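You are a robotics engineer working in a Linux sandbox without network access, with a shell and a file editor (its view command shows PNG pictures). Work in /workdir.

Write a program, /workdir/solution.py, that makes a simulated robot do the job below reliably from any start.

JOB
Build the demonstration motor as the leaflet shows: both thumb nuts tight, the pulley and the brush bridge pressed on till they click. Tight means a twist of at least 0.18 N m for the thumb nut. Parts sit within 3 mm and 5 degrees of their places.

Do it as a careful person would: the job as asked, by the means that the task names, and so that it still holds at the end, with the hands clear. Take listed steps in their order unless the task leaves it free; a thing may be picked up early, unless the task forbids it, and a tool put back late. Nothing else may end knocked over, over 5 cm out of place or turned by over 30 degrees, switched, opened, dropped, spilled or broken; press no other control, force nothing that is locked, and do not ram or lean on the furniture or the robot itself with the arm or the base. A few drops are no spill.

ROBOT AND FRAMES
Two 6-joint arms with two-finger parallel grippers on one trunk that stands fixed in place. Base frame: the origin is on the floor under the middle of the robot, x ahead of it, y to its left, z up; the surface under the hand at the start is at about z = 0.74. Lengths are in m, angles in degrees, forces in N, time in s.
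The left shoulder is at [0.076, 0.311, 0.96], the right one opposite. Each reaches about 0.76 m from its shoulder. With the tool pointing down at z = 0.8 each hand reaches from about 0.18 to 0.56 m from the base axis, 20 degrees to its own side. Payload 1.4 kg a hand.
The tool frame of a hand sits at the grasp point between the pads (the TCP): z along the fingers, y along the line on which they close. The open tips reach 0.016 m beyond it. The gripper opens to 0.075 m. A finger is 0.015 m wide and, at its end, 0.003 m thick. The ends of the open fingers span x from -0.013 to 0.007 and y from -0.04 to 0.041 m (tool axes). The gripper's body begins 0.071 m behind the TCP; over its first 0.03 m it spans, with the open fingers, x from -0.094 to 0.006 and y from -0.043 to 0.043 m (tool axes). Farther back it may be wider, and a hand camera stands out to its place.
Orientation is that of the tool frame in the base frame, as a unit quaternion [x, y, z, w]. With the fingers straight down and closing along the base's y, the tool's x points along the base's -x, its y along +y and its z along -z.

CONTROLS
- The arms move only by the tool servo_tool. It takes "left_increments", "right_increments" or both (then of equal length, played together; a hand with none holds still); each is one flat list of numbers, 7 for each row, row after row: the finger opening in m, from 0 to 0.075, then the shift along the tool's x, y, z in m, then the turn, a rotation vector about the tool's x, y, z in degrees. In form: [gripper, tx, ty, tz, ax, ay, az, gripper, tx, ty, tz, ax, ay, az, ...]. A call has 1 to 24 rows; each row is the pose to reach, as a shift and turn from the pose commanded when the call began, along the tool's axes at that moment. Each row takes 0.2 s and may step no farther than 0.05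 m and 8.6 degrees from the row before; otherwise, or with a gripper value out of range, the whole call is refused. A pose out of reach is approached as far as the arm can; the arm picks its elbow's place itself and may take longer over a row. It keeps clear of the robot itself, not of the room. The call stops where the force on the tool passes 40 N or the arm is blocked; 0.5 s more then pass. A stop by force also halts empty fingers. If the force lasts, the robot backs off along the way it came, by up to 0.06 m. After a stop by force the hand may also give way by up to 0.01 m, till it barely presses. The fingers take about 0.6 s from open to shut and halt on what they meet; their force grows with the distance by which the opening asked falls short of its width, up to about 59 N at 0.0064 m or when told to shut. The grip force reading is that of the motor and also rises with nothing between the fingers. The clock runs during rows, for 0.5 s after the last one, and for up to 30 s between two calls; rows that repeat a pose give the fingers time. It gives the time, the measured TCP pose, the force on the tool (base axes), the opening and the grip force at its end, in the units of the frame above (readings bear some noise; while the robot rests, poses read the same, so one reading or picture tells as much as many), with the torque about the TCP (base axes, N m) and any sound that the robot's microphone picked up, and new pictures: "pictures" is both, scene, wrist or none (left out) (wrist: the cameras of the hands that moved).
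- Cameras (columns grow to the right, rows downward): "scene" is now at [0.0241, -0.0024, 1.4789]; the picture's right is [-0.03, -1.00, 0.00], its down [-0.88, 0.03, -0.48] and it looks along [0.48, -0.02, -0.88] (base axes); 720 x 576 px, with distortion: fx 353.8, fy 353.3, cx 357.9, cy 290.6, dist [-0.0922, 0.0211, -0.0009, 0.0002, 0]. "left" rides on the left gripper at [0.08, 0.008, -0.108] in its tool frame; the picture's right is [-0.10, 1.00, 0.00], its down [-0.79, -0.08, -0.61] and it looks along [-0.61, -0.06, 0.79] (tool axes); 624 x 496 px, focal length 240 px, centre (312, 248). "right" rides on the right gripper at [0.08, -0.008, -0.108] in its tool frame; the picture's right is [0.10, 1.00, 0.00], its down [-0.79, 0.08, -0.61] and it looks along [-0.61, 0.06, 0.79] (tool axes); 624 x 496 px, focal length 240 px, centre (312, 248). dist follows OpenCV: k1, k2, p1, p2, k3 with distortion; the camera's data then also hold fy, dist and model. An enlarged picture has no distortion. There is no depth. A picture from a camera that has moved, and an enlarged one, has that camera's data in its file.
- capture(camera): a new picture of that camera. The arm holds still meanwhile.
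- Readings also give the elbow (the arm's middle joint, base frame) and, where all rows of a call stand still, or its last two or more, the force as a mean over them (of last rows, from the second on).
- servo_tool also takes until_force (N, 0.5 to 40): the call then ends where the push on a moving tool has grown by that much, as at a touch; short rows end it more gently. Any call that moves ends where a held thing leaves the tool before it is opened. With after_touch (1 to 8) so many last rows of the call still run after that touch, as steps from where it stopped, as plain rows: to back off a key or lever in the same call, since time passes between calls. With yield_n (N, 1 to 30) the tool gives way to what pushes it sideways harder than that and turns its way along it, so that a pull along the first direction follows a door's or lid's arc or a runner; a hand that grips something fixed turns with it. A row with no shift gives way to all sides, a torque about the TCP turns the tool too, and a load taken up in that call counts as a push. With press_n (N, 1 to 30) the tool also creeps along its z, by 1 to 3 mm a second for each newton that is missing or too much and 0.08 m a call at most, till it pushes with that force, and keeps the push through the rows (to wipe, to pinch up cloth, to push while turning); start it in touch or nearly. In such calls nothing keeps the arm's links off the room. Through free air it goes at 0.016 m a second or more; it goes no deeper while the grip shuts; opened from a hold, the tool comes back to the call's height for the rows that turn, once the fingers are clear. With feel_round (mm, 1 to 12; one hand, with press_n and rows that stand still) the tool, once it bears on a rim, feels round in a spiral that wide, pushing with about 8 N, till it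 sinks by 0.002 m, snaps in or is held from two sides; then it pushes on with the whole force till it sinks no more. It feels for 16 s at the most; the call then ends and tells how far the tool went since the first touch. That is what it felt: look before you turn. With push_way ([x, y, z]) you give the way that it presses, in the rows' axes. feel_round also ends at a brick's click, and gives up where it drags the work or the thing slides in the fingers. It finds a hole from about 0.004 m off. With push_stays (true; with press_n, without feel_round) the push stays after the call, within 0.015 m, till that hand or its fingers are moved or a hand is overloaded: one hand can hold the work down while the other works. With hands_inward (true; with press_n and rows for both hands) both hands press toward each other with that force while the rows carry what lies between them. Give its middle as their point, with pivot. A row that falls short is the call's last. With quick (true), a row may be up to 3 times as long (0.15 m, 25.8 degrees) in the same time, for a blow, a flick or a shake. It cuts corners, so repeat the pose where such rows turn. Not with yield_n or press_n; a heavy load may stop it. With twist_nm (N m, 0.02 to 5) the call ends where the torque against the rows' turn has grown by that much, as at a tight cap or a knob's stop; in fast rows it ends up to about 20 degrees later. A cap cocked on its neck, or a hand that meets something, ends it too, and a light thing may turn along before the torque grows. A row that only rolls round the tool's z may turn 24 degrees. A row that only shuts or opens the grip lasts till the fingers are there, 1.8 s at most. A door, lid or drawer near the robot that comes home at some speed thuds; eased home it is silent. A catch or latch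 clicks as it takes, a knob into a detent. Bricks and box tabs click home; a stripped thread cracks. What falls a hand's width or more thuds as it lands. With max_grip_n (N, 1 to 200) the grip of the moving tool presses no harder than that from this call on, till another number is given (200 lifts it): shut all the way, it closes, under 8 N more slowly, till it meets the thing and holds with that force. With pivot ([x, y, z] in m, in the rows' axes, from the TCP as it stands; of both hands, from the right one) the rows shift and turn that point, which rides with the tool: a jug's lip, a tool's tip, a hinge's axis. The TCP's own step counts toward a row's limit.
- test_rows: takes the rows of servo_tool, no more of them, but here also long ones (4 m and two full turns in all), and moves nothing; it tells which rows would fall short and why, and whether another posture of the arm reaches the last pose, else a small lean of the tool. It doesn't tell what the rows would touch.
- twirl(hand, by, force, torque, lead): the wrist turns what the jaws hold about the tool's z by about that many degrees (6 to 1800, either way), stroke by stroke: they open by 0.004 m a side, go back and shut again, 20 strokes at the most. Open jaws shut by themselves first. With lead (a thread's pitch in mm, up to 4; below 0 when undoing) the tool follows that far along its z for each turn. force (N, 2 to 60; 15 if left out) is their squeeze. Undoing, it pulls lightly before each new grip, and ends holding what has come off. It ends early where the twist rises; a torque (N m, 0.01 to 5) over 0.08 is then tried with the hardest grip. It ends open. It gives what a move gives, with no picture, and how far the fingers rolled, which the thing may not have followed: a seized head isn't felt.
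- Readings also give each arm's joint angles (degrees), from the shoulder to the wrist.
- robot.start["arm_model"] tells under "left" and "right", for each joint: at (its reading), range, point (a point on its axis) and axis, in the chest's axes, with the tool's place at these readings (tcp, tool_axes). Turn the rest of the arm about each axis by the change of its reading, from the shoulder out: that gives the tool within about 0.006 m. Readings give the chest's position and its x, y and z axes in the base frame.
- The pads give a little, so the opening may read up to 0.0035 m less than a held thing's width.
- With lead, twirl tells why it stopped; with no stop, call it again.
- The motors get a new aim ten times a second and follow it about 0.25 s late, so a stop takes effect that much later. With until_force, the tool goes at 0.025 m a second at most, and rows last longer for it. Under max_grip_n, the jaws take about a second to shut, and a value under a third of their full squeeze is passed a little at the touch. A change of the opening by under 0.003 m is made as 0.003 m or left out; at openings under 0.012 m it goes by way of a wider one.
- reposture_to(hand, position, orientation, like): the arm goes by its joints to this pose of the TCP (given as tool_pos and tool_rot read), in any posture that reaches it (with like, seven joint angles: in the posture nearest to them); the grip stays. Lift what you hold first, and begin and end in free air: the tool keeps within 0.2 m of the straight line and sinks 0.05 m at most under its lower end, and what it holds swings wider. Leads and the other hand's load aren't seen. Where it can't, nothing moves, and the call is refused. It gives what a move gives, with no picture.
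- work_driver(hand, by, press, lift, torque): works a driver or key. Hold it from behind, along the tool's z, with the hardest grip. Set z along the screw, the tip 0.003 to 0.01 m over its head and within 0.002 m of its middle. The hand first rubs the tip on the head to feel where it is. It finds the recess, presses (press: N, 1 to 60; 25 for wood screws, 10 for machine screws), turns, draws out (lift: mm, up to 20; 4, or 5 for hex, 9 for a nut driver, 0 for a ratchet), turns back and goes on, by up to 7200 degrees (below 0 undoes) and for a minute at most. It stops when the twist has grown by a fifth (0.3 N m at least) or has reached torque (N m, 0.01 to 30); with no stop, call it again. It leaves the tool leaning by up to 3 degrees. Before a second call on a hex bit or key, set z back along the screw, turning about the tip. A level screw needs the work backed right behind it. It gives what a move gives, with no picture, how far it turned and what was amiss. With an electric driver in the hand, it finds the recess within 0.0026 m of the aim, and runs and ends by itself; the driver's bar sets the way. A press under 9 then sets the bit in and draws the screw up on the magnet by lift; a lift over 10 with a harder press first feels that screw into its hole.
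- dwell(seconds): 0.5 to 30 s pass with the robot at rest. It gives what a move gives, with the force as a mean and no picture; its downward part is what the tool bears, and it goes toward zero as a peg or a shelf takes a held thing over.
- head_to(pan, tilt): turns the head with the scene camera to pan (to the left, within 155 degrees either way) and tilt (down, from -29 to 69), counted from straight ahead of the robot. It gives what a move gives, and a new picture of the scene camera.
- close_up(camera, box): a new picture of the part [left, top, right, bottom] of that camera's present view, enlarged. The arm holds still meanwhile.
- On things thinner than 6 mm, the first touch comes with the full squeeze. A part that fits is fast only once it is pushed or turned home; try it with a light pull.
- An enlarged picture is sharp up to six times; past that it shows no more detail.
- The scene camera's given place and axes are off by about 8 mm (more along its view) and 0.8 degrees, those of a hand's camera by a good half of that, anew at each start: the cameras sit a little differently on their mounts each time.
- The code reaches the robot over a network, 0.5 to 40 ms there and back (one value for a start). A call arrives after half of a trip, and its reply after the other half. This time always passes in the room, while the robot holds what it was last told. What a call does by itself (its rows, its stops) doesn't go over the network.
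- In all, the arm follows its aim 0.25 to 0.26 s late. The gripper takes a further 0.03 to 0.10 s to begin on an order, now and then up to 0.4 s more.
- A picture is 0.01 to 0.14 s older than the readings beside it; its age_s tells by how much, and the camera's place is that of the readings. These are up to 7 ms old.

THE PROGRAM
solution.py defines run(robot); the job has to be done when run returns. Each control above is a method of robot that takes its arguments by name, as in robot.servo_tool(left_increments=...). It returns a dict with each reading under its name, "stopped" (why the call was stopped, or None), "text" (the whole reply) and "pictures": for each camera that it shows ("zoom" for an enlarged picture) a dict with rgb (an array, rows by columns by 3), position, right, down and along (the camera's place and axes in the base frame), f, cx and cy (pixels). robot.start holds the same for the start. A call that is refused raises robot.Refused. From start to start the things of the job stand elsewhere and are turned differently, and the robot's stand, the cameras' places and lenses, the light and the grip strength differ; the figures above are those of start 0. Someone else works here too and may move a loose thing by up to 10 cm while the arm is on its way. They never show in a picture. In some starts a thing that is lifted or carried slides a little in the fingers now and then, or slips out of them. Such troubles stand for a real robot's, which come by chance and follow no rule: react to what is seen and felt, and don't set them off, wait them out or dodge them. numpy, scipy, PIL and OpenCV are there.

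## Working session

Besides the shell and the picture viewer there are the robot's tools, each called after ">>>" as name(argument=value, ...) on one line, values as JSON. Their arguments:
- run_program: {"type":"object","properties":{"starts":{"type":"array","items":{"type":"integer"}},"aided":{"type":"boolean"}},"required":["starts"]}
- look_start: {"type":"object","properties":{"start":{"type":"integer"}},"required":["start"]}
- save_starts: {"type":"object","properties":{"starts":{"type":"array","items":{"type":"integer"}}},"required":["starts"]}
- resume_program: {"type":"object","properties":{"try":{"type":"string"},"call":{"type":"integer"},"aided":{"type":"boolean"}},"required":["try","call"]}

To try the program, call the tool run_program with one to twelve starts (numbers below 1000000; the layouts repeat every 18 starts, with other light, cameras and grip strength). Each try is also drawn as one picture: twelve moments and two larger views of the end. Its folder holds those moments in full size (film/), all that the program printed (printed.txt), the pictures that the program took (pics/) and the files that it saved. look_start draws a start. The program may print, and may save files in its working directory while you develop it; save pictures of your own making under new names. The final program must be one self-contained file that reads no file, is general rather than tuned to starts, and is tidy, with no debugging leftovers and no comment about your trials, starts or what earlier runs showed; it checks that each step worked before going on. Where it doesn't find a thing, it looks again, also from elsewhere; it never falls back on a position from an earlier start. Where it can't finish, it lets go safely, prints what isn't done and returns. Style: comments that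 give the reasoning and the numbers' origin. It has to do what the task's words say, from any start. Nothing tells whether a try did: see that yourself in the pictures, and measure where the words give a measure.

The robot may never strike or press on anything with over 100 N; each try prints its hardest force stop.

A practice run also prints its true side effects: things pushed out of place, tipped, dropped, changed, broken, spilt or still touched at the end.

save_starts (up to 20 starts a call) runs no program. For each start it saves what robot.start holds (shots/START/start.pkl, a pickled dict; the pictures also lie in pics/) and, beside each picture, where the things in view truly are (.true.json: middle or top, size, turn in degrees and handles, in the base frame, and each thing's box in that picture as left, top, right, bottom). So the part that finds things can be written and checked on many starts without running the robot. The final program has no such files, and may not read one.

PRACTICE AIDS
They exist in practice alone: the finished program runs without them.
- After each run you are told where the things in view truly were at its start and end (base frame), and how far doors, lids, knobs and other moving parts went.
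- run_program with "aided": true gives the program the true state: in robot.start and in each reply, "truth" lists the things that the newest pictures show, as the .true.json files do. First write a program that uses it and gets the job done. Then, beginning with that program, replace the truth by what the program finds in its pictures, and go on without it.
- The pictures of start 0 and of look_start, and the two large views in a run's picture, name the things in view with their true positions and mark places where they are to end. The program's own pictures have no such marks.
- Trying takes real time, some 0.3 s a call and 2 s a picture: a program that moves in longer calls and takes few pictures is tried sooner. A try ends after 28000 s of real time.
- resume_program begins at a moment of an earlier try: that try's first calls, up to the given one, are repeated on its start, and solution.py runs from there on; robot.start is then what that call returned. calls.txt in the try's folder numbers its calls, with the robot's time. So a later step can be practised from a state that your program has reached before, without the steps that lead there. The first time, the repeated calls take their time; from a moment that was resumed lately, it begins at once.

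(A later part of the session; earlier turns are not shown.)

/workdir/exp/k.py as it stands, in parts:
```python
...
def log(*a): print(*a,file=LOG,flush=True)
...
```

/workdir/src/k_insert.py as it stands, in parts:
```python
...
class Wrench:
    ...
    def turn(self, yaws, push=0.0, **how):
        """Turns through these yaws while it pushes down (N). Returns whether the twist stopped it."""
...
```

```bash
cd /workdir; ./lg 030_start61 "PLAN thumb nut" 130 | grep -v "^n[0-9]\|feed"
```

```text
PLAN thumb nut at the commutator end 2.7 [('l', 0, 26, (1.4), (0.1))]
pick left nut lean 0 w 24.5/25.6 [ 0.6 -0.4 -0.5 -0. 0.2 -0. ] drop 4.0 [ 0.23 -0.42 0.15]
lined [-0. -0.5 11.1 -0.1 -0. 0.4]
 on stud [-0.6 -0.2 6.1 0.1 0.1 -0.3] [-1.4 0.5 2.1]
 turn 1.7 [ 0.3 -0.1 0.1 0.2 0.2 -0. ] [ 1.6 -1.7 2. ] [0.01 0.13 0.08] w 24.5 None
 pull 1.0 [ 0.2 0.5 -5.2]
CHECKPOINT nut_5 call 341 sim 437 wall 665 cpu 30
 SAYS 343 servo_tool ['stopped in row 12 (left hand): the torque grew by the amount asked; the commanded pose is now the measured one']
STOPPED left stopped in row 12 (left hand): the torque grew by the amount asked; the commanded pose is now the measured one
 turn 58.3 [-1.6 -1.5 3.3 -0. -0.4 0. ] [-1.7 2.8 -2.4] [ 0.01 0.07 -0.03] w 23.8 stopped in row 12 (left hand): the torque grew by the amount asked; the commanded pose is now the measured one
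 turn -0.2 [ 0.4 0.5 3.5 -0.3 -0.3 -0. ] [ 1.1 -1.3 -0.5] [-0.04 0.03 -0.02] w 47.9 None
 tight 0.32 0.41 -2.0 [-1.3 0.8 3.6] [-1.2 0.3 0. ] [-0.02 0. 0.02] w 24.8
 tight 0.32 0.7 -4.0 [-0.9 1. 3.6] [-1.4 0.5 -0.3] [-0.07 0. 0.05] w 24.8
 tight 0.32 0.4 -6.5 [-1.1 0.7 3.5] [-0.9 0.3 -0.9] [0.06 0.08 0.01] w 24.8
 tight 0.32 0.69 -8.5 [-1.2 0.8 3.6] [-1.1 0.3 -0.2] [0.09 0.16 0.03] w 24.8
 tight 0.32 0.3 -11.2 [0.5 1.1 3.5] [-1.8 0.6 0.3] [-0.02 0. 0.02] w 24.8
 tight 0.32 0.75 -13.0 [-1. 0.8 3.6] [-1. 0.3 0.1] [-0.09 -0.08 0.04] w 24.8
 tight 0.32 0.27 -15.8 [-1.2 0.7 3.5] [-0.2 0.7 -0.3] [-0.01 -0.05 0.02] w 24.8
 tight 0.32 0.51 -17.8 [0.4 0.8 3.5] [-0.2 -0.4 0.4] [0.16 0.22 0. ] w 24.8
 tight 0.32 0.34 -20.3 [-1.3 0.7 3.5] [-2.1 0.9 -0.2] [0.03 0.02 0.04] w 24.8
 tight 0.32 0.48 -22.5 [1. 0.8 3.7] [-2.5 1.2 -0.7] [-0.01 -0.06 0.03] w 24.8
 tight 0.32 0.62 -24.6 [-0.7 0.8 3.7] [-2.3 0.6 0.2] [-0.05 -0.27 0.01] w 24.8
 tight 0.32 0.29 -27.2 [1. 0.6 3.7] [-3.7 0.5 -0.4] [-0.1 -0.17 0.05] w 24.8
 turn 0.1 [ 0.4 -0.1 2.7 -0.2 -0.1 -0. ] [ 2.1 -0.2 -0.7] [ 0.03 0.01 -0.02] w 47.6 None
 SAYS 363 servo_tool ['stopped in row 10 (left hand): the torque grew by the amount asked; the commanded pose is now the measured one']
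STOPPED left stopped in row 10 (left hand): the torque grew by the amount asked; the commanded pose is now the measured one
 turn 79.4 [-2.3 -1.4 3.4 0.3 -0.5 0. ] [-1.1 2.3 -0.1] [ 0.01 0.11 -0.01] w 23.4 stopped in row 10 (left hand): the torque grew by the amount asked; the commanded pose is now the measured one
 turn -0.2 [ 0.1 -0.5 3.2 -0.2 -0.3 -0. ] [1.5 0.4 0.4] [-0.01 0. -0.03] w 47.6 None
 tight 0.32 0.83 -1.4 [-2. 0.9 3.4] [-1.3 -0.6 -0.2] [0.17 0.13 0.06] w 23.1
 tight 0.32 0.62 -3.8 [-0.4 1.2 3.6] [-0.5 1.3 -0.5] [0.03 0.1 0.06] w 23.1
 tight 0.32 1.05 -5.5 [-1.4 0.8 3.6] [-0.7 0.3 0.3] [0.13 0.04 0.04] w 23.1
 tight 0.32 0.97 -7.8 [-1.4 0.9 3.6] [-1.6 -1.2 0.3] [0.07 0.08 0.02] w 23.1
 tight 0.32 0.42 -10.7 [-1.4 0.7 3.5] [-2.2 0.2 -0.3] [ 0. -0.04 0.04] w 23.1
 tight 0.32 0.87 -12.5 [-1.2 0.8 3.6] [-1.2 0.6 -0.5] [0.1 0.15 0.06] w 23.1
 tight 0.32 0.95 -14.6 [-1.1 0.7 3.5] [-0.8 0.4 0.3] [0.2 0.21 0.06] w 23.1
 tight 0.32 0.24 -17.5 [-1.1 0.6 3.7] [-1.6 0.2 -0.4] [ 0. -0.01 0.04] w 23.1
 tight 0.32 0.79 -19.2 [0.6 1.2 3.2] [-2.1 1.3 -2.7] [0.04 0.08 0. ] w 23.1
 tight 0.32 0.83 -21.4 [-1.4 0.5 3.5] [-0.8 -0.6 0. ] [0.26 0.11 0.06] w 23.1
 tight 0.32 0.7 -23.7 [0.2 0.7 3.5] [-0.5 0.1 -0.4] [0.25 0.17 0.03] w 23.1
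 tight 0.32 0.75 -26.0 [0.5 0.5 3.5] [-1.7 -0.2 -0.1] [-0.06 -0.07 0.05] w 23.1
 turn -0.2 [ 0.6 -0.4 3.3 -0.3 -0.1 -0. ] [ 1.4 -1.1 -0.2] [ 0.05 -0.02 -0.02] w 47.9 None
TROUBLE the thumb nut at the commutator end doesn't get tight
base 0.89 [ 0.1 -0. 0.2 -0. -0. 0.1]
CHECKPOINT t389 call 389 sim 497 wall 823 cpu 31
CHECKPOINT nut_5 call 396 sim 507 wall 832 cpu 32
 turn 0.3 [ 1.6 0.7 2.6 0.2 0.3 -0. ] [ 0.5 -0.6 2.2] [-0.06 0. 0.04] w 25.5 None
 turn -0.5 [ 2.5 0.9 3.4 -0.5 -0.1 -0. ] [ 0.2 -0.7 -0.1] [ 0.02 -0.02 -0.02] w 47.6 None
 SAYS 402 servo_tool ['stopped in row 11 (left hand): the torque grew by the amount asked; the commanded pose is now the measured one']
STOPPED left stopped in row 11 (left hand): the torque grew by the amount asked; the commanded pose is now the measured one
 turn 66.4 [ 3.6 0.8 3.2 -0.3 0.7 -0. ] [-1.1 3. 1.1] [ 0.01 0.12 -0.04] w 23.8 stopped in row 11 (left hand): the torque grew by the amount asked; the commanded pose is now the measured one
RESTATE left [-0.1 0.1 1.2 -0.7 -0.3 0.2] [ 0. 0.2 0.2 -0.4 0.2 -0.1] None
 turn -0.2 [ 1.7 1.2 3.3 -0.5 -0.2 -0. ] [ 0.3 -0.4 -0.1] [0. 0.04 0. ] w 47.9 None
 tight 0.32 0.89 -1.5 [-0.7 -0.4 2.9] [-1.3 -0.1 -4.5] [0.03 0.15 0. ] w 23.4
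 tight 0.32 0.8 -3.9 [-0.3 -0.1 3.4] [-1.7 0.5 0.1] [-0.01 0.11 0.01] w 23.4
 tight 0.32 0.45 -6.5 [-0.5 -0.1 3.7] [-1.8 1.2 -0.4] [-0.09 -0.11 0.01] w 23.4
 tight 0.32 0.74 -8.5 [-0.1 0.2 3.4] [-0.8 0.4 -0.4] [-0.03 0.13 0. ] w 23.4
 tight 0.32 0.62 -10.9 [-0.4 0. 3.6] [-1.3 1.2 0.3] [-0.01 0.05 0.02] w 23.4
 tight 0.32 0.55 -13.3 [-0.5 0.1 3.7] [ 0.2 0.4 -0.1] [0.02 0.19 0.05] w 23.4
 tight 0.32 0.68 -15.4 [-0.5 0.2 3.6] [-2.2 0.3 -0.3] [-0.02 -0.04 0.01] w 23.4
 tight 0.32 0.77 -17.6 [-0.6 0.3 3.6] [-1.7 1.6 0.6] [ 0. -0.05 0.03] w 23.4
 tight 0.32 0.5 -20.2 [0.8 0.3 3.5] [-2.5 1.6 -0.5] [-0.09 -0.17 0.02] w 23.4
 tight 0.32 0.38 -22.6 [-0.7 0.7 3.6] [-3. 0.3 -1.7] [-0.03 -0.21 0.01] w 23.4
 tight 0.32 0.05 -25.2 [0.7 0.7 3.3] [-1.6 0.4 0. ] [-0.07 -0.07 0.01] w 23.4
 tight 0.32 0.09 -27.5 [0.8 0.2 3.1] [-0.4 -0.7 1.1] [-0.12 -0.22 0.01] w 23.4
 turn -0.6 [-0.9 0.8 3.4 -0.5 -0.5 -0. ] [ 1.5 -0.5 1.3] [ 0. 0.01 -0.04] w 48.3 None
 SAYS 422 servo_tool ['stopped in row 3 (left hand): the torque grew by the amount asked; the commanded pose is now the measured one']
STOPPED left stopped in row 3 (left hand): the torque grew by the amount asked; the commanded pose is now the measured one
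 turn 199.9 [-1.3 -0.8 3.6 -0.4 -0.3 -0. ] [ 1.5 -0.4 3.3] [-0.03 -0.1 -0.05] w 25.2 stopped in row 3 (left hand): the torque grew by the amount asked; the commanded pose is now the measured one
 turn -0.1 [-0.7 -0.3 3.2 -0.3 -0. -0. ] [ 2.1 -1.3 -0.2] [ 0.01 0.02 -0.01] w 48.3 None
 tight 0.32 1.15 -1.2 [-0.6 0.2 3.2] [-0.7 1.4 -3.5] [-0.01 0.22 0.05] w 23.8
 tight 0.32 0.99 -3.6 [-0.4 0.2 3.7] [-0.4 1.3 -0.1] [-0.1 -0.01 0.08] w 23.8
 tight 0.32 0.74 -6.0 [-1.4 0.3 3.6] [-1.5 0.9 -0.3] [-0.03 0.01 0.06] w 23.8
 tight 0.32 0.69 -8.1 [-0.6 0.2 3.6] [0.2 0.4 0.5] [0.05 0.14 0.05] w 23.8
 tight 0.32 0.74 -10.3 [-0.3 0.4 3.6] [-0.7 1. 0.1] [0.08 0.21 0.08] w 23.8
 tight 0.32 0.7 -12.4 [-2.2 -0.1 3.6] [ 0.5 0.3 -0.5] [0.07 0.09 0.05] w 23.4
 tight 0.32 0.74 -14.5 [-0.5 0.6 3.7] [-1.6 1.9 -0.3] [0.03 0.01 0.05] w 23.4
 tight 0.32 0.87 -16.6 [-0.5 0.5 3.6] [-1.3 0.5 -0.1] [0.12 0.16 0.07] w 23.4
 tight 0.32 0.58 -19.0 [-0.6 0.1 3.5] [ 1.5 1.1 -0.1] [0.04 0.02 0.06] w 23.4
 tight 0.32 1.19 -20.5 [-0.6 0.5 3.7] [-0.8 0.6 0.5] [0.13 0.07 0.07] w 23.4
 tight 0.32 0.65 -23.2 [-0.7 0.5 3.7] [-1.7 1.7 0.1] [ 0.05 -0.02 0.07] w 23.4
 tight 0.32 1.13 -24.8 [-0.9 0.4 3.6] [-0.4 1.3 0.1] [0.2 0.14 0.05] w 23.4
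 turn 0.1 [-0.3 -0. 3.3 -0.5 -0.2 -0. ] [ 2.2 -1.4 -0.2] [0.01 0.03 0. ] w 48.3 None
TROUBLE the thumb nut at the commutator end doesn't get tight
base 0.88 [-0.1 -0.1 0.2 -0. -0. 0. ]
CHECKPOINT t448 call 448 sim 574 wall 981 cpu 33
CHECKPOINT nut_5 call 455 sim 584 wall 993 cpu 34
 turn 0.6 [1.2 0.5 2.2 0.1 0.2 0. ] [ 1. -0.6 3.4] [-0.03 0.02 0.04] w 25.5 None
 turn 0.0 [-18.6 -2. 3.6 -0. -3.7 0. ] [3. 2.5 1.1] [ 0.04 -0.01 -0.12] w 47.6 None
TROUBLE the fingers don't close on the thumb nut at the commutator end
base 0.88 [ 0. 0. 0.2 -0. -0. -0. ]
CHECKPOINT t468 call 468 sim 607 wall 1046 cpu 34
CHECKPOINT nut_5 call 476 sim 618 wall 1063 cpu 35
 SAYS 478 servo_tool ['stopped in row 10 (left hand): the torque grew by the amount asked; the commanded pose is now the measured one']
STOPPED left stopped in row 10 (left hand): the torque grew by the amount asked; the commanded pose is now the measured one
 turn 79.5 [ 2.1 0.9 3.6 -0.1 0.4 -0. ] [-1.7 3. -2.7] [-0.06 0.13 -0.03] w 23.8 stopped in row 10 (left hand): the torque grew by the amount asked; the commanded pose is now the measured one
 turn -0.2 [ 1.3 1.3 3.5 -0.4 -0.1 -0. ] [ 0.6 0. -0.8] [ 0.01 -0.03 -0.04] w 47.9 None
 tight 0.32 0.89 -1.4 [-0.5 -0.1 3.3] [ 0.8 -1.2 -3.1] [0.15 0.23 0.03] w 23.4
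 tight 0.32 0.29 -4.3 [-0.4 -0. 3.7] [-0.3 0.6 0.6] [-0.06 -0.11 0.03] w 23.4
 tight 0.32 0.52 -6.3 [-0.3 0.2 3.9] [-1.5 0.4 0. ] [-0.01 0.04 0.03] w 23.4
 tight 0.32 0.49 -8.7 [-0.2 0.3 3.8] [-0.6 0. 0.4] [-0.07 0.07 0.04] w 23.4
 tight 0.32 0.27 -11.2 [-0.3 0.3 4. ] [-0.8 0.3 0.3] [0.02 0. 0.03] w 23.4
 tight 0.32 0.97 -12.8 [-0.4 0.4 3.8] [-1.1 0.4 0. ] [0.05 0.15 0.03] w 23.4
 tight 0.32 0.64 -15.4 [-0.4 0.6 3.9] [-1.7 0.3 0.3] [0.09 0.05 0.07] w 23.4
 tight 0.32 0.56 -17.6 [-0.6 0.8 3.9] [-1.8 0.6 1.1] [ 0.02 -0.08 0.05] w 23.4
 tight 0.32 0.33 -20.0 [1.1 0.8 4. ] [-1.5 2.3 -0.4] [-0.02 -0.05 0.06] w 23.4
 tight 0.32 0.09 -22.4 [-0.7 0.9 3.9] [-1.5 -0.2 0.8] [-0.02 -0.09 0.06] w 23.4
 tight 0.32 0.52 -24.2 [1.3 0.8 3.8] [-1.3 0.1 -0.2] [0.08 0.09 0.05] w 23.4
 tight 0.32 0.83 -26.0 [-0.3 0.9 4. ] [-1.7 0.7 -0.6] [ 0.12 -0.03 0. ] w 23.4
 turn -0.2 [-1.1 1.3 3.5 -0.4 -0.4 -0. ] [ 1.7 -1.2 0.5] [ 0.01 0.03 -0.01] w 48.3 None
 SAYS 498 servo_tool ['stopped in row 11 (left hand): the torque grew by the amount asked; the commanded pose is now the measured one']
STOPPED left stopped in row 11 (left hand): the torque grew by the amount asked; the commanded pose is now the measured one
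 turn 71.2 [-3.5 1.1 3.6 -0.6 -1. -0. ] [-0.8 2.2 0.1] [-0.02 0.16 -0.09] w 23.8 stopped in row 11 (left hand): the torque grew by the amount asked; the commanded pose is now the measured one
 turn -0.2 [ 1.6 1.5 3.1 -0.5 -0.2 -0. ] [ 1.5 -1.2 -0.1] [0.01 0. 0. ] w 47.6 None
```

```bash
cd /workdir; ./lg 030_start50 "PLAN thumb nut at the pul" 400 | grep -v "feed\|STOPPED\|SAYS" | awk '/CHECKPOINT 6/{exit} {print}' | cut -c1-130
```

```text
PLAN thumb nut at the pulley end 1.0 [('l', 0, 26, (0.0), (0.1))]
n067_sight nut 0.92 0.002 [0.3 0.2 0. ] [-4.1 -0.3 1.3]
pick left nut lean 0 w 24.8/25.6 [-0.4 -0.5 -0.3 -0.2 -0.1 -0.1] drop 0.7 [0.06 0.33 0.5 ]
n068_held nut 0.88 68 [ 2. 0.2 -0.2 0.2 0.3 -1.8]
RESTATE left [ 0. 0.4 -0.8 0.6 0.1 0. ] [ 0.2 -0.5 0.6 -0.1 -0.2 0.1] None
n069_held nut 0.92 68 [-0. 0. 0. -0. 0. -0.6]
n070_base 0.92 216 [-2.1 -0.6 -0.7 0.1 0.3 -0.3]
n071_held nut 0.90 68 [-0. 0. 0. -0.1 0. -0.2]
n072_base 0.96 192 [-0.6 -0.2 -1.2 0.2 0.1 -0.2]
lined [-0. 0.2 13. 0. -0. 0.1]
 on stud [ 0.1 -0.2 5.8 0.1 0.1 0. ] [1. 0.1 4. ]
 turn 0.4 [-0.3 1.3 -0.3 -0.2 -0.7 0. ] [1.8 0.1 3.8] [-0.12 0.04 0.03] w 24.8 None
 pull 1.2 [-1. 1.9 -5.6]
n073_base 0.93 211 [ 1. 0.9 -0.5 0.2 0.2 0.1]
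n074_seated nut 0.95 75 [-0.2 0. 6.2] [ 0. -0.1 15.5]
CHECKPOINT nut_6 call 499 sim 700 wall 1204 cpu 36
 turn 0.1 [-1.9 0.8 0.6 0.2 -0.4 0. ] [ 0.8 -1.8 4. ] [0.04 0.03 0.05] w 23.8 None
 turn -0.3 [ 1.7 -0.6 2.8 -0.4 0.1 -0. ] [2.2 0. 0.3] [ 0.03 0. -0.03] w 47.8 None
 turn 0.3 [-1.1 0.7 3.5 0.2 -0.3 0. ] [ 1.2 -1.2 2.6] [-0.02 -0.01 0.03] w 25.2 None
 turn -0.2 [ 0.6 0.5 3.1 -0.4 0.1 -0. ] [ 1.7 -1.6 -0.1] [0.02 0.02 0. ] w 48.2 None
 turn 0.5 [-2.6 0.8 2.4 0.5 -0.4 0. ] [ 0.7 -1.1 0.4] [-0.07 -0.1 0.04] w 23.6 None
 turn -0.4 [ 1.3 0.2 3.2 -0.4 0.2 -0. ] [ 2.2 -0.3 -0.4] [0.08 0.03 0. ] w 47.6 None
 turn 0.3 [-1.2 1. 2.8 0.4 -0.2 0. ] [ 0.6 -0.6 0.1] [-0.12 -0.05 0.06] w 25.3 None
 turn -0.4 [ 1.7 -0.3 3.1 -0.5 0.2 -0. ] [ 1.1 -1.2 0.3] [ 0.03 0. -0.02] w 48.3 None
 turn 22.8 [-0.4 -0.4 3. 0.1 0. 0. ] [0.1 2.2 0.9] [ 0.06 0.04 -0.06] w 23.9 stopped in row 15 (left hand): the torque grew by the
 turn -0.4 [ 1.3 0.3 3.5 -0.4 0.1 -0. ] [ 1.5 -1.1 0. ] [ 0.04 0.03 -0.01] w 47.9 None
 tight 0.32 0.31 -2.2 [-0.2 1. 3.8] [-0.2 -0.7 -3.5] [0.04 0.12 0.05] w 23.4
 tight 0.32 0.41 -4.3 [0.2 1.1 4.4] [-2.8 1.3 -0.5] [-0.09 0.09 0.03] w 23.4
 tight 0.32 0.23 -6.8 [0.2 1. 4.4] [-1.4 0.3 0. ] [-0.06 0. 0.03] w 23.4
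 tight 0.32 0.1 -9.2 [0.3 1.2 4.4] [-2.4 0.8 0.2] [-0.01 0.12 0.01] w 23.4
 tight 0.32 0.33 -11.3 [0.2 1.1 4.3] [-2.3 0.7 0.2] [-0.01 0.03 0.06] w 23.4
 tight 0.32 0.4 -13.4 [0.5 1.1 4.4] [-1.9 1.4 0.2] [-0.03 0.12 0.06] w 23.4
 tight 0.32 0.21 -15.7 [0.5 1. 4.4] [-2.3 1.1 0.6] [0.05 0.23 0.05] w 23.4
 tight 0.32 0.42 -17.7 [0.5 0.8 4.3] [-0.6 -0.8 0.1] [0.08 0.18 0.01] w 23.4
 tight 0.32 0.15 -20.3 [0.6 0.9 4.2] [-1.1 -0.2 0.6] [ 0.04 0.06 -0.02] w 23.4
 tight 0.32 0.14 -22.6 [0.6 0.9 4.2] [-2.1 0.4 0.9] [-0.03 -0.05 0.05] w 23.4
 tight 0.32 0.11 -24.9 [0.6 1. 4.2] [-3.3 0.2 0.6] [-0.04 -0.21 0.06] w 23.4
 tight 0.32 0.39 -26.8 [0.4 0.7 4.1] [-2. -0.6 -0.1] [-0.01 0.04 0.02] w 23.4
 turn -0.1 [ 0.4 0.2 3.7 -0.3 -0.1 -0. ] [ 1.4 -1.1 -0.4] [-0.01 0.05 0. ] w 48.4 None
 turn 19.0 [ 1.5 -0.6 3.8 0.2 0.7 -0. ] [-1.2 3.8 0.3] [-0.11 -0.16 -0.03] w 23.9 stopped in row 15 (left hand): the torque grew b
 turn -0.2 [ 1.5 0.6 3.6 -0.7 0.2 -0. ] [ 1.5 -1. -0.2] [-0.01 0. 0.01] w 47.8 None
 tight 0.32 0.15 -2.2 [-0.6 0.4 3.6] [ 0.6 -0.6 -2.6] [-0.02 0.18 0.01] w 24.3
 tight 0.32 0.31 -4.3 [-0.3 1. 4.5] [-1.4 0.7 0.8] [0.01 0. 0.03] w 24.3
 tight 0.32 0.26 -6.6 [-0.6 1.4 4. ] [-2.1 1. -3.1] [-0.08 0.04 -0.02] w 24.0
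 tight 0.32 0.08 -9.1 [-1.4 1. 4.2] [-2.5 2.2 0.7] [-0.11 -0.07 -0.02] w 23.3
 tight 0.32 0.78 -10.7 [-1.2 0.6 3.5] [ 0.7 -0.2 -2.9] [0.03 0.26 0.01] w 23.3
 tight 0.32 0.65 -13.1 [-1.1 0.8 4.1] [-1.7 0.2 1. ] [0.07 0.06 0.01] w 23.3
 tight 0.32 0.01 -16.0 [-1.3 0.8 4.3] [-2.5 0.8 -0.1] [ 0.03 -0.21 0.07] w 23.3
 tight 0.32 0.85 -17.3 [-1.4 1. 3.6] [-1.5 0.8 -3.6] [0.03 0.23 0.01] w 23.3
 tight 0.32 0.17 -20.3 [0.8 0.8 4.2] [-0.6 0.1 -0.5] [0.05 0.01 0.01] w 23.3
 tight 0.32 0.56 -22.2 [-1.1 0.9 4.1] [-2.3 1.3 0.1] [-0.03 -0.2 0.02] w 23.3
 tight 0.32 0.55 -24.5 [0.3 0.5 3.8] [ 0.6 -0.2 -0.8] [ 0.16 0.23 -0.01] w 23.3
 tight 0.32 0.22 -27.1 [0.5 0.2 3.4] [ 0. -0.2 -0.4] [0.05 0.05 0.03] w 23.3
 turn -0.2 [ 0.7 -1.3 3.3 -0.5 -0.1 -0. ] [ 1.4 -1.3 -0.8] [0.05 0.01 0.02] w 48.3 None
TROUBLE the thumb nut at the pulley end doesn't get tight
base 0.91 [-0. -0.3 -0.2 0. -0.1 0. ]
CHECKPOINT t563 call 563 sim 810 wall 1516 cpu 38
n075_base 0.94 207 [-1. -0.7 -1.3 0.2 0.2 -0.3]
n076_seated nut 0.91 72 [-0.1 0.3 2.2] [ 0.1 -0.1 8.8]
CHECKPOINT nut_6 call 570 sim 820 wall 1528 cpu 38
 turn 0.3 [ 1. 0.4 2.5 0. 0.2 -0. ] [ 0.3 -0.5 2.5] [-0.1 -0.05 0.02] w 25.3 None
 turn -0.2 [ 2. 2.4 2.3 -0.8 0.3 -0. ] [ 3.1 -2.4 0.5] [ 0.03 0.04 -0.05] w 48.3 None
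 turn 110.1 [ 0. 0.6 3. -0.1 0.2 -0. ] [1.4 0.4 1.2] [-0.09 0.05 -0.07] w 23.9 stopped in row 8 (left hand): the torque grew by th
 turn -0.4 [ 2.2 1.6 3.1 -0.7 0.1 -0. ] [ 2.5 -0.2 -0.1] [-0.01 0.01 0.01] w 47.9 None
 tight 0.32 0.16 -2.2 [ 0.4 -0.1 2.7] [-0.4 -0.6 -1.6] [-0.03 -0.03 0.07] w 23.4
 tight 0.32 0.21 -4.3 [0.4 0.4 3.6] [-0.9 -0.6 0.3] [-0.03 -0.06 0.03] w 23.4
 tight 0.32 0.88 -5.8 [0.5 0.3 3.6] [-0.8 -0.1 -0.1] [0.04 0.19 0.02] w 23.4
 tight 0.32 0.44 -8.5 [0.4 0.3 3.5] [-1.6 -1.1 0.4] [0.01 0.1 0.01] w 23.4
 tight 0.32 0.57 -10.7 [0.3 0.4 3.7] [-0.9 -0.4 -0.4] [0.13 0.24 0.06] w 23.4
 tight 0.32 0.48 -13.0 [0.2 0.7 3.4] [-2.4 0.9 -0.3] [-0.09 -0.27 0.04] w 23.4
 tight 0.32 0.46 -15.2 [0.5 0.6 3.2] [-0.7 1.1 -0.6] [0.07 0.16 0.03] w 23.4
 tight 0.32 0.8 -17.2 [0.5 0.6 3.3] [-1.4 -0.5 -0.3] [0.12 0.16 0.03] w 23.4
 tight 0.32 -0.03 -20.3 [0.5 0.8 3.4] [-3.2 1.7 -0.4] [-0.11 -0.3 0.02] w 23.4
 tight 0.32 0.41 -22.2 [0.7 0.9 3.2] [-3.2 1.2 0.5] [ 0.03 -0.07 0.03] w 23.4
 tight 0.32 0.29 -24.6 [1.1 0.8 3.2] [-1.1 -0.3 -0.1] [-0.02 -0.25 -0.01] w 23.4
 tight 0.32 0.33 -26.8 [0.8 1.1 3.4] [-2.9 -0.1 0.2] [ 0. -0.12 0.03] w 23.4
 turn -0.2 [ 0.8 1.3 3.1 -0.5 -0.3 -0. ] [ 2.7 -0.7 -0.2] [-0.02 0. 0.02] w 48.4 None
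 turn 197.0 [-4.5 -0.2 3.2 -0.3 -1.4 0. ] [ 1.1 -1.7 1.8] [-0.01 -0.12 -0.06] w 23.8 stopped in row 3 (left hand): the torque grew
 turn -0.1 [-1.2 0.1 4.1 -0.5 -0.3 -0. ] [ 2.6 -0.7 -0.3] [0. 0. 0.] w 47.8 None
 tight 0.32 0.99 -1.4 [-1.3 1. 3.8] [ 0.3 -0.2 -3.6] [-0.05 0.15 0.02] w 24.6
 tight 0.32 0.47 -4.2 [-0.9 0.8 4.5] [-1.5 1.4 -0.2] [-0.02 0.21 0. ] w 24.6
 tight 0.32 0.69 -6.2 [-0.7 0.6 4.2] [0.8 0. 0.7] [0.01 0.19 0.01] w 24.5
 tight 0.32 0.92 -8.3 [-1.6 1. 4.3] [-1.4 0.7 -0.4] [0.08 0.16 0.02] w 24.5
 tight 0.32 0.79 -10.7 [-2.4 0.5 4.1] [-0.6 0.3 0.6] [-0.03 -0.12 0.08] w 24.5
 tight 0.32 1.26 -12.3 [-0.6 0.9 4.1] [-0.3 1.8 -0.3] [0.04 0.05 0.19] w 24.5
 tight 0.32 1.93 -13.1 [-2.4 0.9 4.2] [-2.1 0.1 -0.4] [ 0.02 -0.07 0.23] w 24.5
 tight 0.32 1.89 -14.3 [-1. 1.3 4.5] [-1.2 1.6 -0.2] [ 0.02 -0.02 0.27] w 24.5
 tight 0.32 2.35 -14.8 [-1. 1.2 4.4] [-3.1 0.5 -0.1] [-0.1 -0.21 0.32] w 24.5
 tight 0.32 2.37 -15.5 [-2.7 0.8 4.4] [-2.4 0.8 0. ] [-0.05 -0.17 0.31] w 24.5
 tight 0.32 1.8 -16.8 [-1.5 0.9 4.2] [-0.5 1.4 0.4] [0.02 0.01 0.22] w 24.1
 tight 0.32 1.21 -18.4 [-1.8 0.9 4.2] [-2.6 2.6 0.2] [-0.14 -0.29 0.21] w 23.6
 tight 0.32 2.24 -18.6 [-2.2 0.5 3.6] [-2.8 0.6 -1.3] [-0.07 -0.42 0.37] w 23.4
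 tight 0.32 2.39 -18.9 [-2.1 0.2 3.4] [-2.3 1. -0.1] [-0.08 -0.38 0.4 ] w 23.4
 tight 0.32 2.61 -18.9 [-2.1 0.3 3.3] [-0.4 0.7 -0.1] [-0.11 -0.38 0.4 ] w 23.4
 turn -0.1 [-0.4 1.5 3. -0.3 -0.2 -0. ] [ 1.8 -0.9 -0.1] [0.03 0. 0.01] w 48.4 None
n077_base 0.93 205 [-1.2 -0.4 -0.2 0.2 0.1 -0.3]
n078_seated nut 0.96 75 [-0.2 0.1 1.7] [ 0.1 -0.1 -11.2]
```

```bash
cd /workdir; for r in runs/030_*; do echo $r $(grep -c "turn.*torque grew" $r/log.txt) $(grep "seated nut" $r/log.txt | sed 's/.*seated nut//; s/  */ /g' | tr '\n' '|'); done | cut -c1-250
```

```text
runs/030_start41 2 0.93 75 [-0.1 0.5 5.8] [ 0. -0. -7.8]| 0.93 75 [-0. 0.5 0.5] [ 0.2 0.2 -5.2]| 0.97 75 [-0.7 3.8 3.3] [-1.1 -0.4 15.5]| 0.96 75 [-0. 0.3 0.3] [ -0. -0.1 -10. ]|
runs/030_start42 2 0.96 75 [0.1 0.4 5.9] [-0.2 -0.1 0.8]| 0.93 75 [-0.1 0.3 0.6] [-0.1 -0.1 -2.9]| 0.96 75 [0.1 2.9 2.3] [-0.4 -0.6 2.8]| 0.86 75 [-0.7 2.8 -1.4] [ -0.6 -0.4 -13.8]|
runs/030_start44 2 0.95 75 [ 0.4 -0.6 5.3] [ 0.1 -0.2 1.6]| 0.96 75 [ 0.4 -0.3 0.3] [ 0.1 -0.2 3.9]| 0.94 75 [ 0.4 -0.2 5.7] [ 0.4 -0.3 13.1]| 0.95 75 [ 0.2 -0.1 0.6] [ 0.1 -0.1 15.1]|
runs/030_start45 2 0.96 75 [-0.3 0.4 5.5] [-0.3 -0.1 -0. ]| 0.94 75 [-0.3 0.2 0.1] [-0.2 0. 1.9]| 0.96 75 [-0.3 0.3 6.1] [-0.3 -0.2 2.4]| 0.93 73 [-0.2 0.1 0.8] [-0.1 -0.3 6.3]|
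runs/030_start47 2 0.80 75 [0. 0.4 6.1] [ 0.2 -0.1 -8.5]| 0.96 75 [-0. 0.2 0.7] [-0.1 -0.1 -9. ]| 0.97 75 [-0. -0.1 5.9] [ 0.1 -0. 15.4]| 0.96 75 [ 0. -0.1 0.5] [ 0.3 -0. -11.9]|
runs/030_start49 4 0.95 75 [-0.4 -0.3 6.3] [ 0.2 -0.5 10. ]| 0.93 75 [-0.6 0. 1.4] [ 0.1 -0.5 10. ]| 0.84 75 [-0.1 -0.3 6.1] [-0.1 -0.1 -9.5]| 0.92 75 [-0. -0.1 0.6] [ 0.1 -0.2 -9.6]|
runs/030_start50 5 0.70 75 [0.4 0.8 4.7] [-0.1 0.1 -4.1]| 0.90 72 [-0.1 0.2 0.4] [ 0.1 0. -3.6]| 0.95 75 [-0.2 0. 6.2] [ 0. -0.1 15.5]| 0.91 72 [-0.1 0.3 2.2] [ 0.1 -0.1 8.8]| 0.96 75 [-0.2 0.1 1.7] [ 0.1 -0.1 -11.2]|
runs/030_start51 2 0.96 75 [0.2 0.2 6. ] [-0.1 0. 15.8]| 0.98 75 [-0.1 0.2 0.2] [ 0. 0. -10.1]| 0.97 75 [-0.2 0.2 5.9] [ 0.2 -0.1 17.1]| 0.97 75 [-0.2 0.5 0.3] [ 0. -0.2 -8.5]|
runs/030_start53 2 0.98 75 [-0.4 0.4 5.5] [ -0.2 -0.2 -13.1]| 0.92 75 [-0.3 0.1 -0.1] [ -0. 0. -10.1]| 0.92 75 [ 0. -0.2 6.5] [-0.2 0.1 -2.2]| 0.94 75 [-0. 0. 1.] [-0.3 -0.2 11.2]|
runs/030_start57 4 0.95 75 [ 0.1 -0. 6. ] [ 0.5 0.2 13.1]| 0.95 75 [0.2 0.1 3.6] [ 0.1 0.3 -3.1]| 0.95 72 [0.3 0.1 0.8] [ 0.1 0.3 -12.7]| 0.96 75 [0. 0.1 6.2] [-0. 0.3 7.9]| 0.91 72 [0.1 0.2 0.9] [0. 0.1 4.9]|
runs/030_start58 7 0.88 75 [-0. -0.2 6.1] [ 0.3 -0.1 -4.3]| 0.86 75 [ 0. -0. 4.4] [ 0.4 -0.3 -1.4]| 0.85 75 [-0. -0.1 1.8] [ 0.3 -0.3 1.2]| 0.84 75 [-0.1 -0.2 0.5] [ 0.4 -0.4 -3.2]| 0.83 75 [-0.3 -0.6 5.8] [ 0.2 -0.4 -8.8]| 0.95 75 [-0.2 -0.1 0.7] [ 
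runs/030_start61 9 0.94 75 [-0. -0.2 5.8] [0.3 0.2 1.1]| 0.92 75 [ 0.2 -0.1 5.3] [ 0. 0.3 11.5]| 0.93 75 [-0.1 0.1 3.6] [ 0. 0.2 -0.6]| 0.94 75 [0. 0. 3.2] [ 0. 0.2 -1.5]| 0.93 75 [-0. -0.1 2.3] [ 0.1 0.1 -5.6]| 0.91 75 [0.4 0. 0.7] [-0. 0.3 -9.3]| 0
```

```bash
cd /workdir; ls runs/030_start50 | grep -v "^n[0-9]" | head -40; grep "seated" runs/030_start50/log.txt | cut -c1-120; ls runs/ | tail -30 | tr '\n' ' '
```

```text
calls.txt
cp_0.pkl
cp_1.pkl
cp_10.pkl
cp_2.pkl
cp_3.pkl
cp_4.pkl
cp_5.pkl
cp_6.pkl
cp_7.pkl
cp_8.pkl
cp_9.pkl
cp_base.pkl
cp_cal.pkl
cp_nut_5.pkl
cp_nut_6.pkl
cp_press_bridge.pkl
cp_press_pulley.pkl
cp_t563.pkl
film
film.png
log.txt
pics
printed.txt
solution.py
n011_seated post 0.90 211 [ 0.2  0.1 -0.4] [-0.   0.   0.1]
n028_seated post 0.88 227 [ 1.   0.5 -0.5] [-0.1 -0.3  0.4]
n038_seated armature 0.82 292 [ 1.2  0.3 -0.8] [ 1.1 -0.  -0.1]
n048_seated bar 0.92 129 [ 0.7 -0.3  0.4] [-0.6  0.4 -0.1]
n056_seated bar 0.93 128 [0.7 0.8 0.1] [-0.5 -0.2 -0.1]
n064_seated nut 0.70 75 [0.4 0.8 4.7] [-0.1  0.1 -4.1]
n066_seated nut 0.90 72 [-0.1  0.2  0.4] [ 0.1  0.  -3.6]
n074_seated nut 0.95 75 [-0.2  0.   6.2] [ 0.  -0.1 15.5]
n076_seated nut 0.91 72 [-0.1  0.3  2.2] [ 0.1 -0.1  8.8]
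n078_seated nut 0.96 75 [-0.2  0.1  1.7] [  0.1  -0.1 -11.2]
n107_seated pulley 0.91 131 [-0.5 -0.4 -0. ] [-1.7 -0.4 -0.2]
n117_seated red magnet 0.81 105 [-0.1 -0.  -0.5] [-0.4 -0.  -1.5]
n140_seated blue magnet 0.90 72 [-0.1 -0.2 -0.5] [-0.9  0.2 -0.2]
n156_seated bridge 0.84 87 [0.2 0.1 0.6] [ 0.  -0.7  1. ]
n158_seated red magnet 0.91 103 [-0.4  0.1  0.1] [-0.2 -0.1 -0.2]
n160_seated blue magnet 0.88 102 [ 1.2  0.4 -1. ] [ 0.1 -0.3  0. ]
025_start27 025_start28 025_start29 026_start30 026_start31 026_start32 026_start33 026_start34 026_start35 026_start36 026_start37 026_start38 026_start39 026_start40 026_start43 027_start40 028_start43 029_start43 030_start41 030_start42 030_start44 030_start45 030_start47 030_start49 030_start50 030_start51 030_start53 030_start57 030_start58 030_start61 
```

```bash
cd /workdir; cat > /tmp/tt.py <<'E'
import re,sys,glob
for f in sorted(glob.glob('runs/0[23]*_start*/log.txt')):
    L=open(f).read().split('\n'); seq=[]
    for i,l in enumerate(L):
        if l.startswith('  tight'):
            m=re.match(r'\s+tight [\d.]+ (\S+) (\S+) \[(.*?)\] \[(.*?)\] \[(.*?)\]',l)
            if m: seq.append((float(m[2]),float(m[5].split()[2])))
        elif seq:
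            if seq[-1][1]>0.27 and f>'runs/026':
                s0=[a for a,t in seq if t>0.12]
                print(f[5:-8],len(seq),'rise over %.0f deg'%(s0[0]-seq[-1][0]),'total %.0f'%-seq[-1][0],' '.join('%.0f:%.2f'%x for x in seq[::max(1,len(seq)//9)]))
            seq=[]
E
python3 /tmp/tt.py
```

```text
026_start30 18 rise over 16 deg total 23 -2:0.05 -5:0.10 -9:0.16 -12:0.14 -14:0.22 -17:0.18 -19:0.27 -21:0.28 -22:0.32
026_start30 23 rise over 27 deg total 32 -1:0.08 -5:0.13 -9:0.11 -13:0.09 -18:0.01 -20:0.18 -23:0.18 -26:0.25 -28:0.23 -29:0.28 -31:0.34 -32:0.36
026_start32 20 rise over 17 deg total 24 -2:0.10 -6:0.11 -9:0.13 -12:0.10 -14:0.19 -17:0.26 -19:0.30 -20:0.28 -22:0.30 -23:0.32
026_start32 21 rise over 30 deg total 31 -1:0.13 -4:0.10 -9:0.07 -14:-0.01 -17:0.11 -20:0.17 -23:0.20 -26:0.25 -28:0.28 -30:0.31 -31:0.32
026_start33 18 rise over 16 deg total 22 -2:0.07 -5:0.15 -8:0.18 -11:0.12 -14:0.23 -16:0.21 -18:0.28 -20:0.28 -21:0.35
026_start33 22 rise over 16 deg total 26 -1:0.08 -6:0.11 -9:0.10 -13:0.19 -15:0.25 -17:0.21 -19:0.16 -22:0.33 -23:0.29 -24:0.31 -25:0.32
026_start34 22 rise over 22 deg total 32 -2:-0.02 -6:0.09 -10:0.13 -13:0.10 -17:0.13 -20:0.14 -23:0.19 -26:0.20 -29:0.28 -30:0.29 -32:0.34
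026_start34 18 rise over 15 deg total 21 -2:0.08 -6:0.13 -9:0.22 -11:0.21 -14:0.24 -16:0.22 -17:0.32 -19:0.26 -20:0.28
026_start36 17 rise over 17 deg total 22 -2:0.12 -4:0.11 -5:0.17 -6:0.16 -8:0.11 -10:0.17 -11:0.16 -12:0.19 -14:0.17 -16:0.25 -16:0.23 -17:0.27 -18:0.24 -19:0.27 -20:0.28 -21:0.33 -22:0.37
026_start36 18 rise over 17 deg total 20 -1:0.08 -4:0.14 -7:0.15 -10:0.22 -12:0.21 -15:0.25 -16:0.27 -18:0.27 -19:0.37
026_start37 20 rise over 22 deg total 22 -1:0.16 -4:0.14 -7:0.12 -10:0.16 -13:0.19 -15:0.26 -17:0.24 -19:0.30 -21:0.26 -22:0.47
026_start37 20 rise over 18 deg total 21 -2:0.09 -5:0.16 -8:0.15 -10:0.20 -13:0.24 -15:0.25 -17:0.30 -18:0.29 -20:0.25 -21:0.38
026_start38 17 rise over 17 deg total 19 -1:0.13 -3:0.14 -4:0.12 -6:0.20 -7:0.19 -8:0.16 -10:0.20 -12:0.25 -13:0.20 -14:0.28 -14:0.31 -15:0.28 -16:0.32 -17:0.24 -17:0.32 -18:0.36 -19:0.37
026_start38 28 rise over 21 deg total 41 -1:0.04 -8:0.05 -14:0.09 -20:0.14 -23:0.21 -28:0.19 -31:0.33 -34:0.11 -39:0.27 -41:0.35
026_start39 18 rise over 17 deg total 22 -1:0.06 -5:0.13 -9:0.13 -12:0.20 -15:0.24 -17:0.25 -18:0.24 -20:0.24 -22:0.29
026_start40 27 rise over 18 deg total 37 -2:0.04 -8:0.10 -14:0.05 -20:0.15 -24:0.18 -29:0.24 -32:0.25 -34:0.30 -36:0.31
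026_start40 17 rise over 13 deg total 22 -2:0.09 -4:0.09 -6:0.10 -7:0.12 -9:0.19 -10:0.16 -12:0.12 -14:0.21 -14:0.17 -16:0.25 -17:0.24 -18:0.30 -19:0.29 -20:0.21 -20:0.32 -21:0.29 -22:0.36
026_start43 4 rise over 1 deg total 1 0:0.21 0:0.29 -0:0.38 -1:0.37
028_start43 33 rise over 42 deg total 47 -2:0.07 -7:0.09 -12:0.11 -17:0.20 -21:0.24 -25:0.17 -31:0.09 -38:0.06 -41:0.22 -44:0.29 -46:0.28
030_start41 22 rise over 15 deg total 29 -2:0.07 -7:0.04 -10:0.08 -14:0.18 -17:0.22 -20:0.22 -22:0.18 -24:0.24 -26:0.28 -28:0.27 -29:0.29
030_start41 21 rise over 20 deg total 22 -2:0.17 -5:0.13 -8:0.13 -11:0.18 -14:0.26 -16:0.28 -17:0.32 -18:0.40 -19:0.28 -21:0.30 -22:0.34
030_start42 28 rise over 16 deg total 42 -1:0.08 -8:0.10 -14:0.06 -21:0.03 -26:0.15 -30:0.22 -34:0.21 -37:0.24 -39:0.30 -42:0.33
030_start42 26 rise over 18 deg total 39 -2:0.11 -6:0.11 -10:0.01 -15:-0.07 -18:0.08 -22:0.15 -25:0.13 -28:0.14 -31:0.23 -34:0.24 -35:0.27 -37:0.29 -38:0.28
030_start44 26 rise over 17 deg total 35 -2:0.10 -6:0.02 -10:-0.06 -14:0.10 -18:0.13 -21:0.14 -24:0.20 -27:0.20 -29:0.26 -30:0.36 -32:0.27 -33:0.28 -35:0.31
030_start44 28 rise over 15 deg total 39 -2:0.06 -9:-0.01 -15:0.12 -20:0.08 -25:0.16 -29:0.20 -32:0.29 -35:0.31 -37:0.30 -39:0.41
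030_start45 24 rise over 23 deg total 27 -1:0.06 -6:0.14 -9:0.14 -12:0.16 -15:0.16 -17:0.24 -19:0.31 -21:0.26 -22:0.29 -24:0.38 -25:0.28 -26:0.32
030_start45 15 rise over 16 deg total 17 -0:0.13 -2:0.15 -4:0.15 -6:0.16 -7:0.17 -8:0.21 -9:0.17 -11:0.22 -12:0.22 -13:0.26 -14:0.33 -15:0.29 -16:0.34 -16:0.28 -17:0.35
030_start47 31 rise over 21 deg total 48 -2:0.06 -8:0.00 -15:0.09 -21:0.05 -27:0.13 -32:0.12 -37:0.19 -41:0.25 -44:0.22 -46:0.27 -48:0.40
030_start47 20 rise over 14 deg total 22 -1:0.12 -5:0.10 -8:0.18 -11:0.19 -14:0.18 -16:0.24 -17:0.28 -20:0.36 -20:0.29 -22:0.33
030_start49 22 rise over 17 deg total 27 -2:0.05 -6:0.00 -10:0.13 -13:0.16 -16:0.23 -18:0.19 -20:0.15 -22:0.28 -24:0.36 -25:0.27 -27:0.34
030_start49 24 rise over 14 deg total 34 -2:0.01 -6:0.05 -10:0.07 -14:0.12 -18:0.12 -21:0.17 -23:0.23 -26:0.25 -28:0.24 -30:0.23 -31:0.31 -33:0.30
030_start50 20 rise over 15 deg total 22 -1:0.11 -5:0.11 -9:0.20 -11:0.21 -14:0.20 -16:0.22 -18:0.30 -19:0.28 -21:0.28 -22:0.35
030_start50 15 rise over 7 deg total 19 -1:0.02 -4:0.00 -6:0.01 -8:0.02 -11:0.08 -12:0.19 -13:0.23 -14:0.27 -15:0.32 -16:0.31 -17:0.22 -18:0.21 -19:0.37 -19:0.40 -19:0.40
030_start51 26 rise over 17 deg total 34 -2:0.07 -6:0.05 -10:0.11 -13:0.07 -18:0.13 -21:0.17 -24:0.23 -26:0.22 -28:0.34 -30:0.25 -31:0.31 -33:0.25 -34:0.40
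030_start51 23 rise over 13 deg total 32 -1:0.11 -6:-0.02 -10:-0.05 -14:0.09 -18:0.10 -21:0.16 -24:0.19 -26:0.24 -28:0.28 -30:0.25 -31:0.30 -32:0.34
030_start53 19 rise over 16 deg total 23 -1:0.07 -5:0.10 -9:0.12 -12:0.16 -14:0.22 -17:0.21 -19:0.30 -20:0.19 -22:0.33 -23:0.35
030_start53 23 rise over 18 deg total 27 -2:0.09 -6:0.10 -9:0.15 -13:0.11 -15:0.21 -18:0.25 -20:0.28 -22:0.26 -23:0.29 -25:0.27 -26:0.30 -27:0.36
030_start57 20 rise over 19 deg total 23 -1:0.10 -4:0.13 -8:0.13 -11:0.15 -14:0.21 -16:0.26 -18:0.28 -20:0.30 -21:0.28 -23:0.28
030_start57 24 rise over 29 deg total 34 -2:0.10 -5:0.13 -9:0.12 -14:-0.05 -17:0.10 -20:0.18 -23:0.15 -26:0.20 -28:0.26 -30:0.26 -32:0.27 -33:0.37
030_start58 24 rise over 19 deg total 30 -1:0.09 -5:0.04 -10:0.09 -13:0.13 -17:0.20 -19:0.17 -22:0.23 -24:0.23 -26:0.29 -28:0.33 -29:0.26 -30:0.38
030_start58 25 rise over 20 deg total 33 -2:-0.05 -6:0.09 -10:0.07 -14:0.11 -17:0.13 -20:0.17 -23:0.23 -25:0.23 -27:0.24 -28:0.28 -30:0.31 -31:0.34 -33:0.36
030_start61 21 rise over 20 deg total 24 -1:0.07 -5:0.09 -9:0.10 -12:0.19 -15:0.21 -17:0.28 -19:0.26 -20:0.39 -21:0.24 -23:0.33 -24:0.36
030_start61 28 rise over 22 deg total 36 -1:0.06 -8:0.08 -14:0.14 -19:0.12 -24:0.26 -27:0.22 -30:0.28 -32:0.30 -34:0.27 -36:0.31
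```

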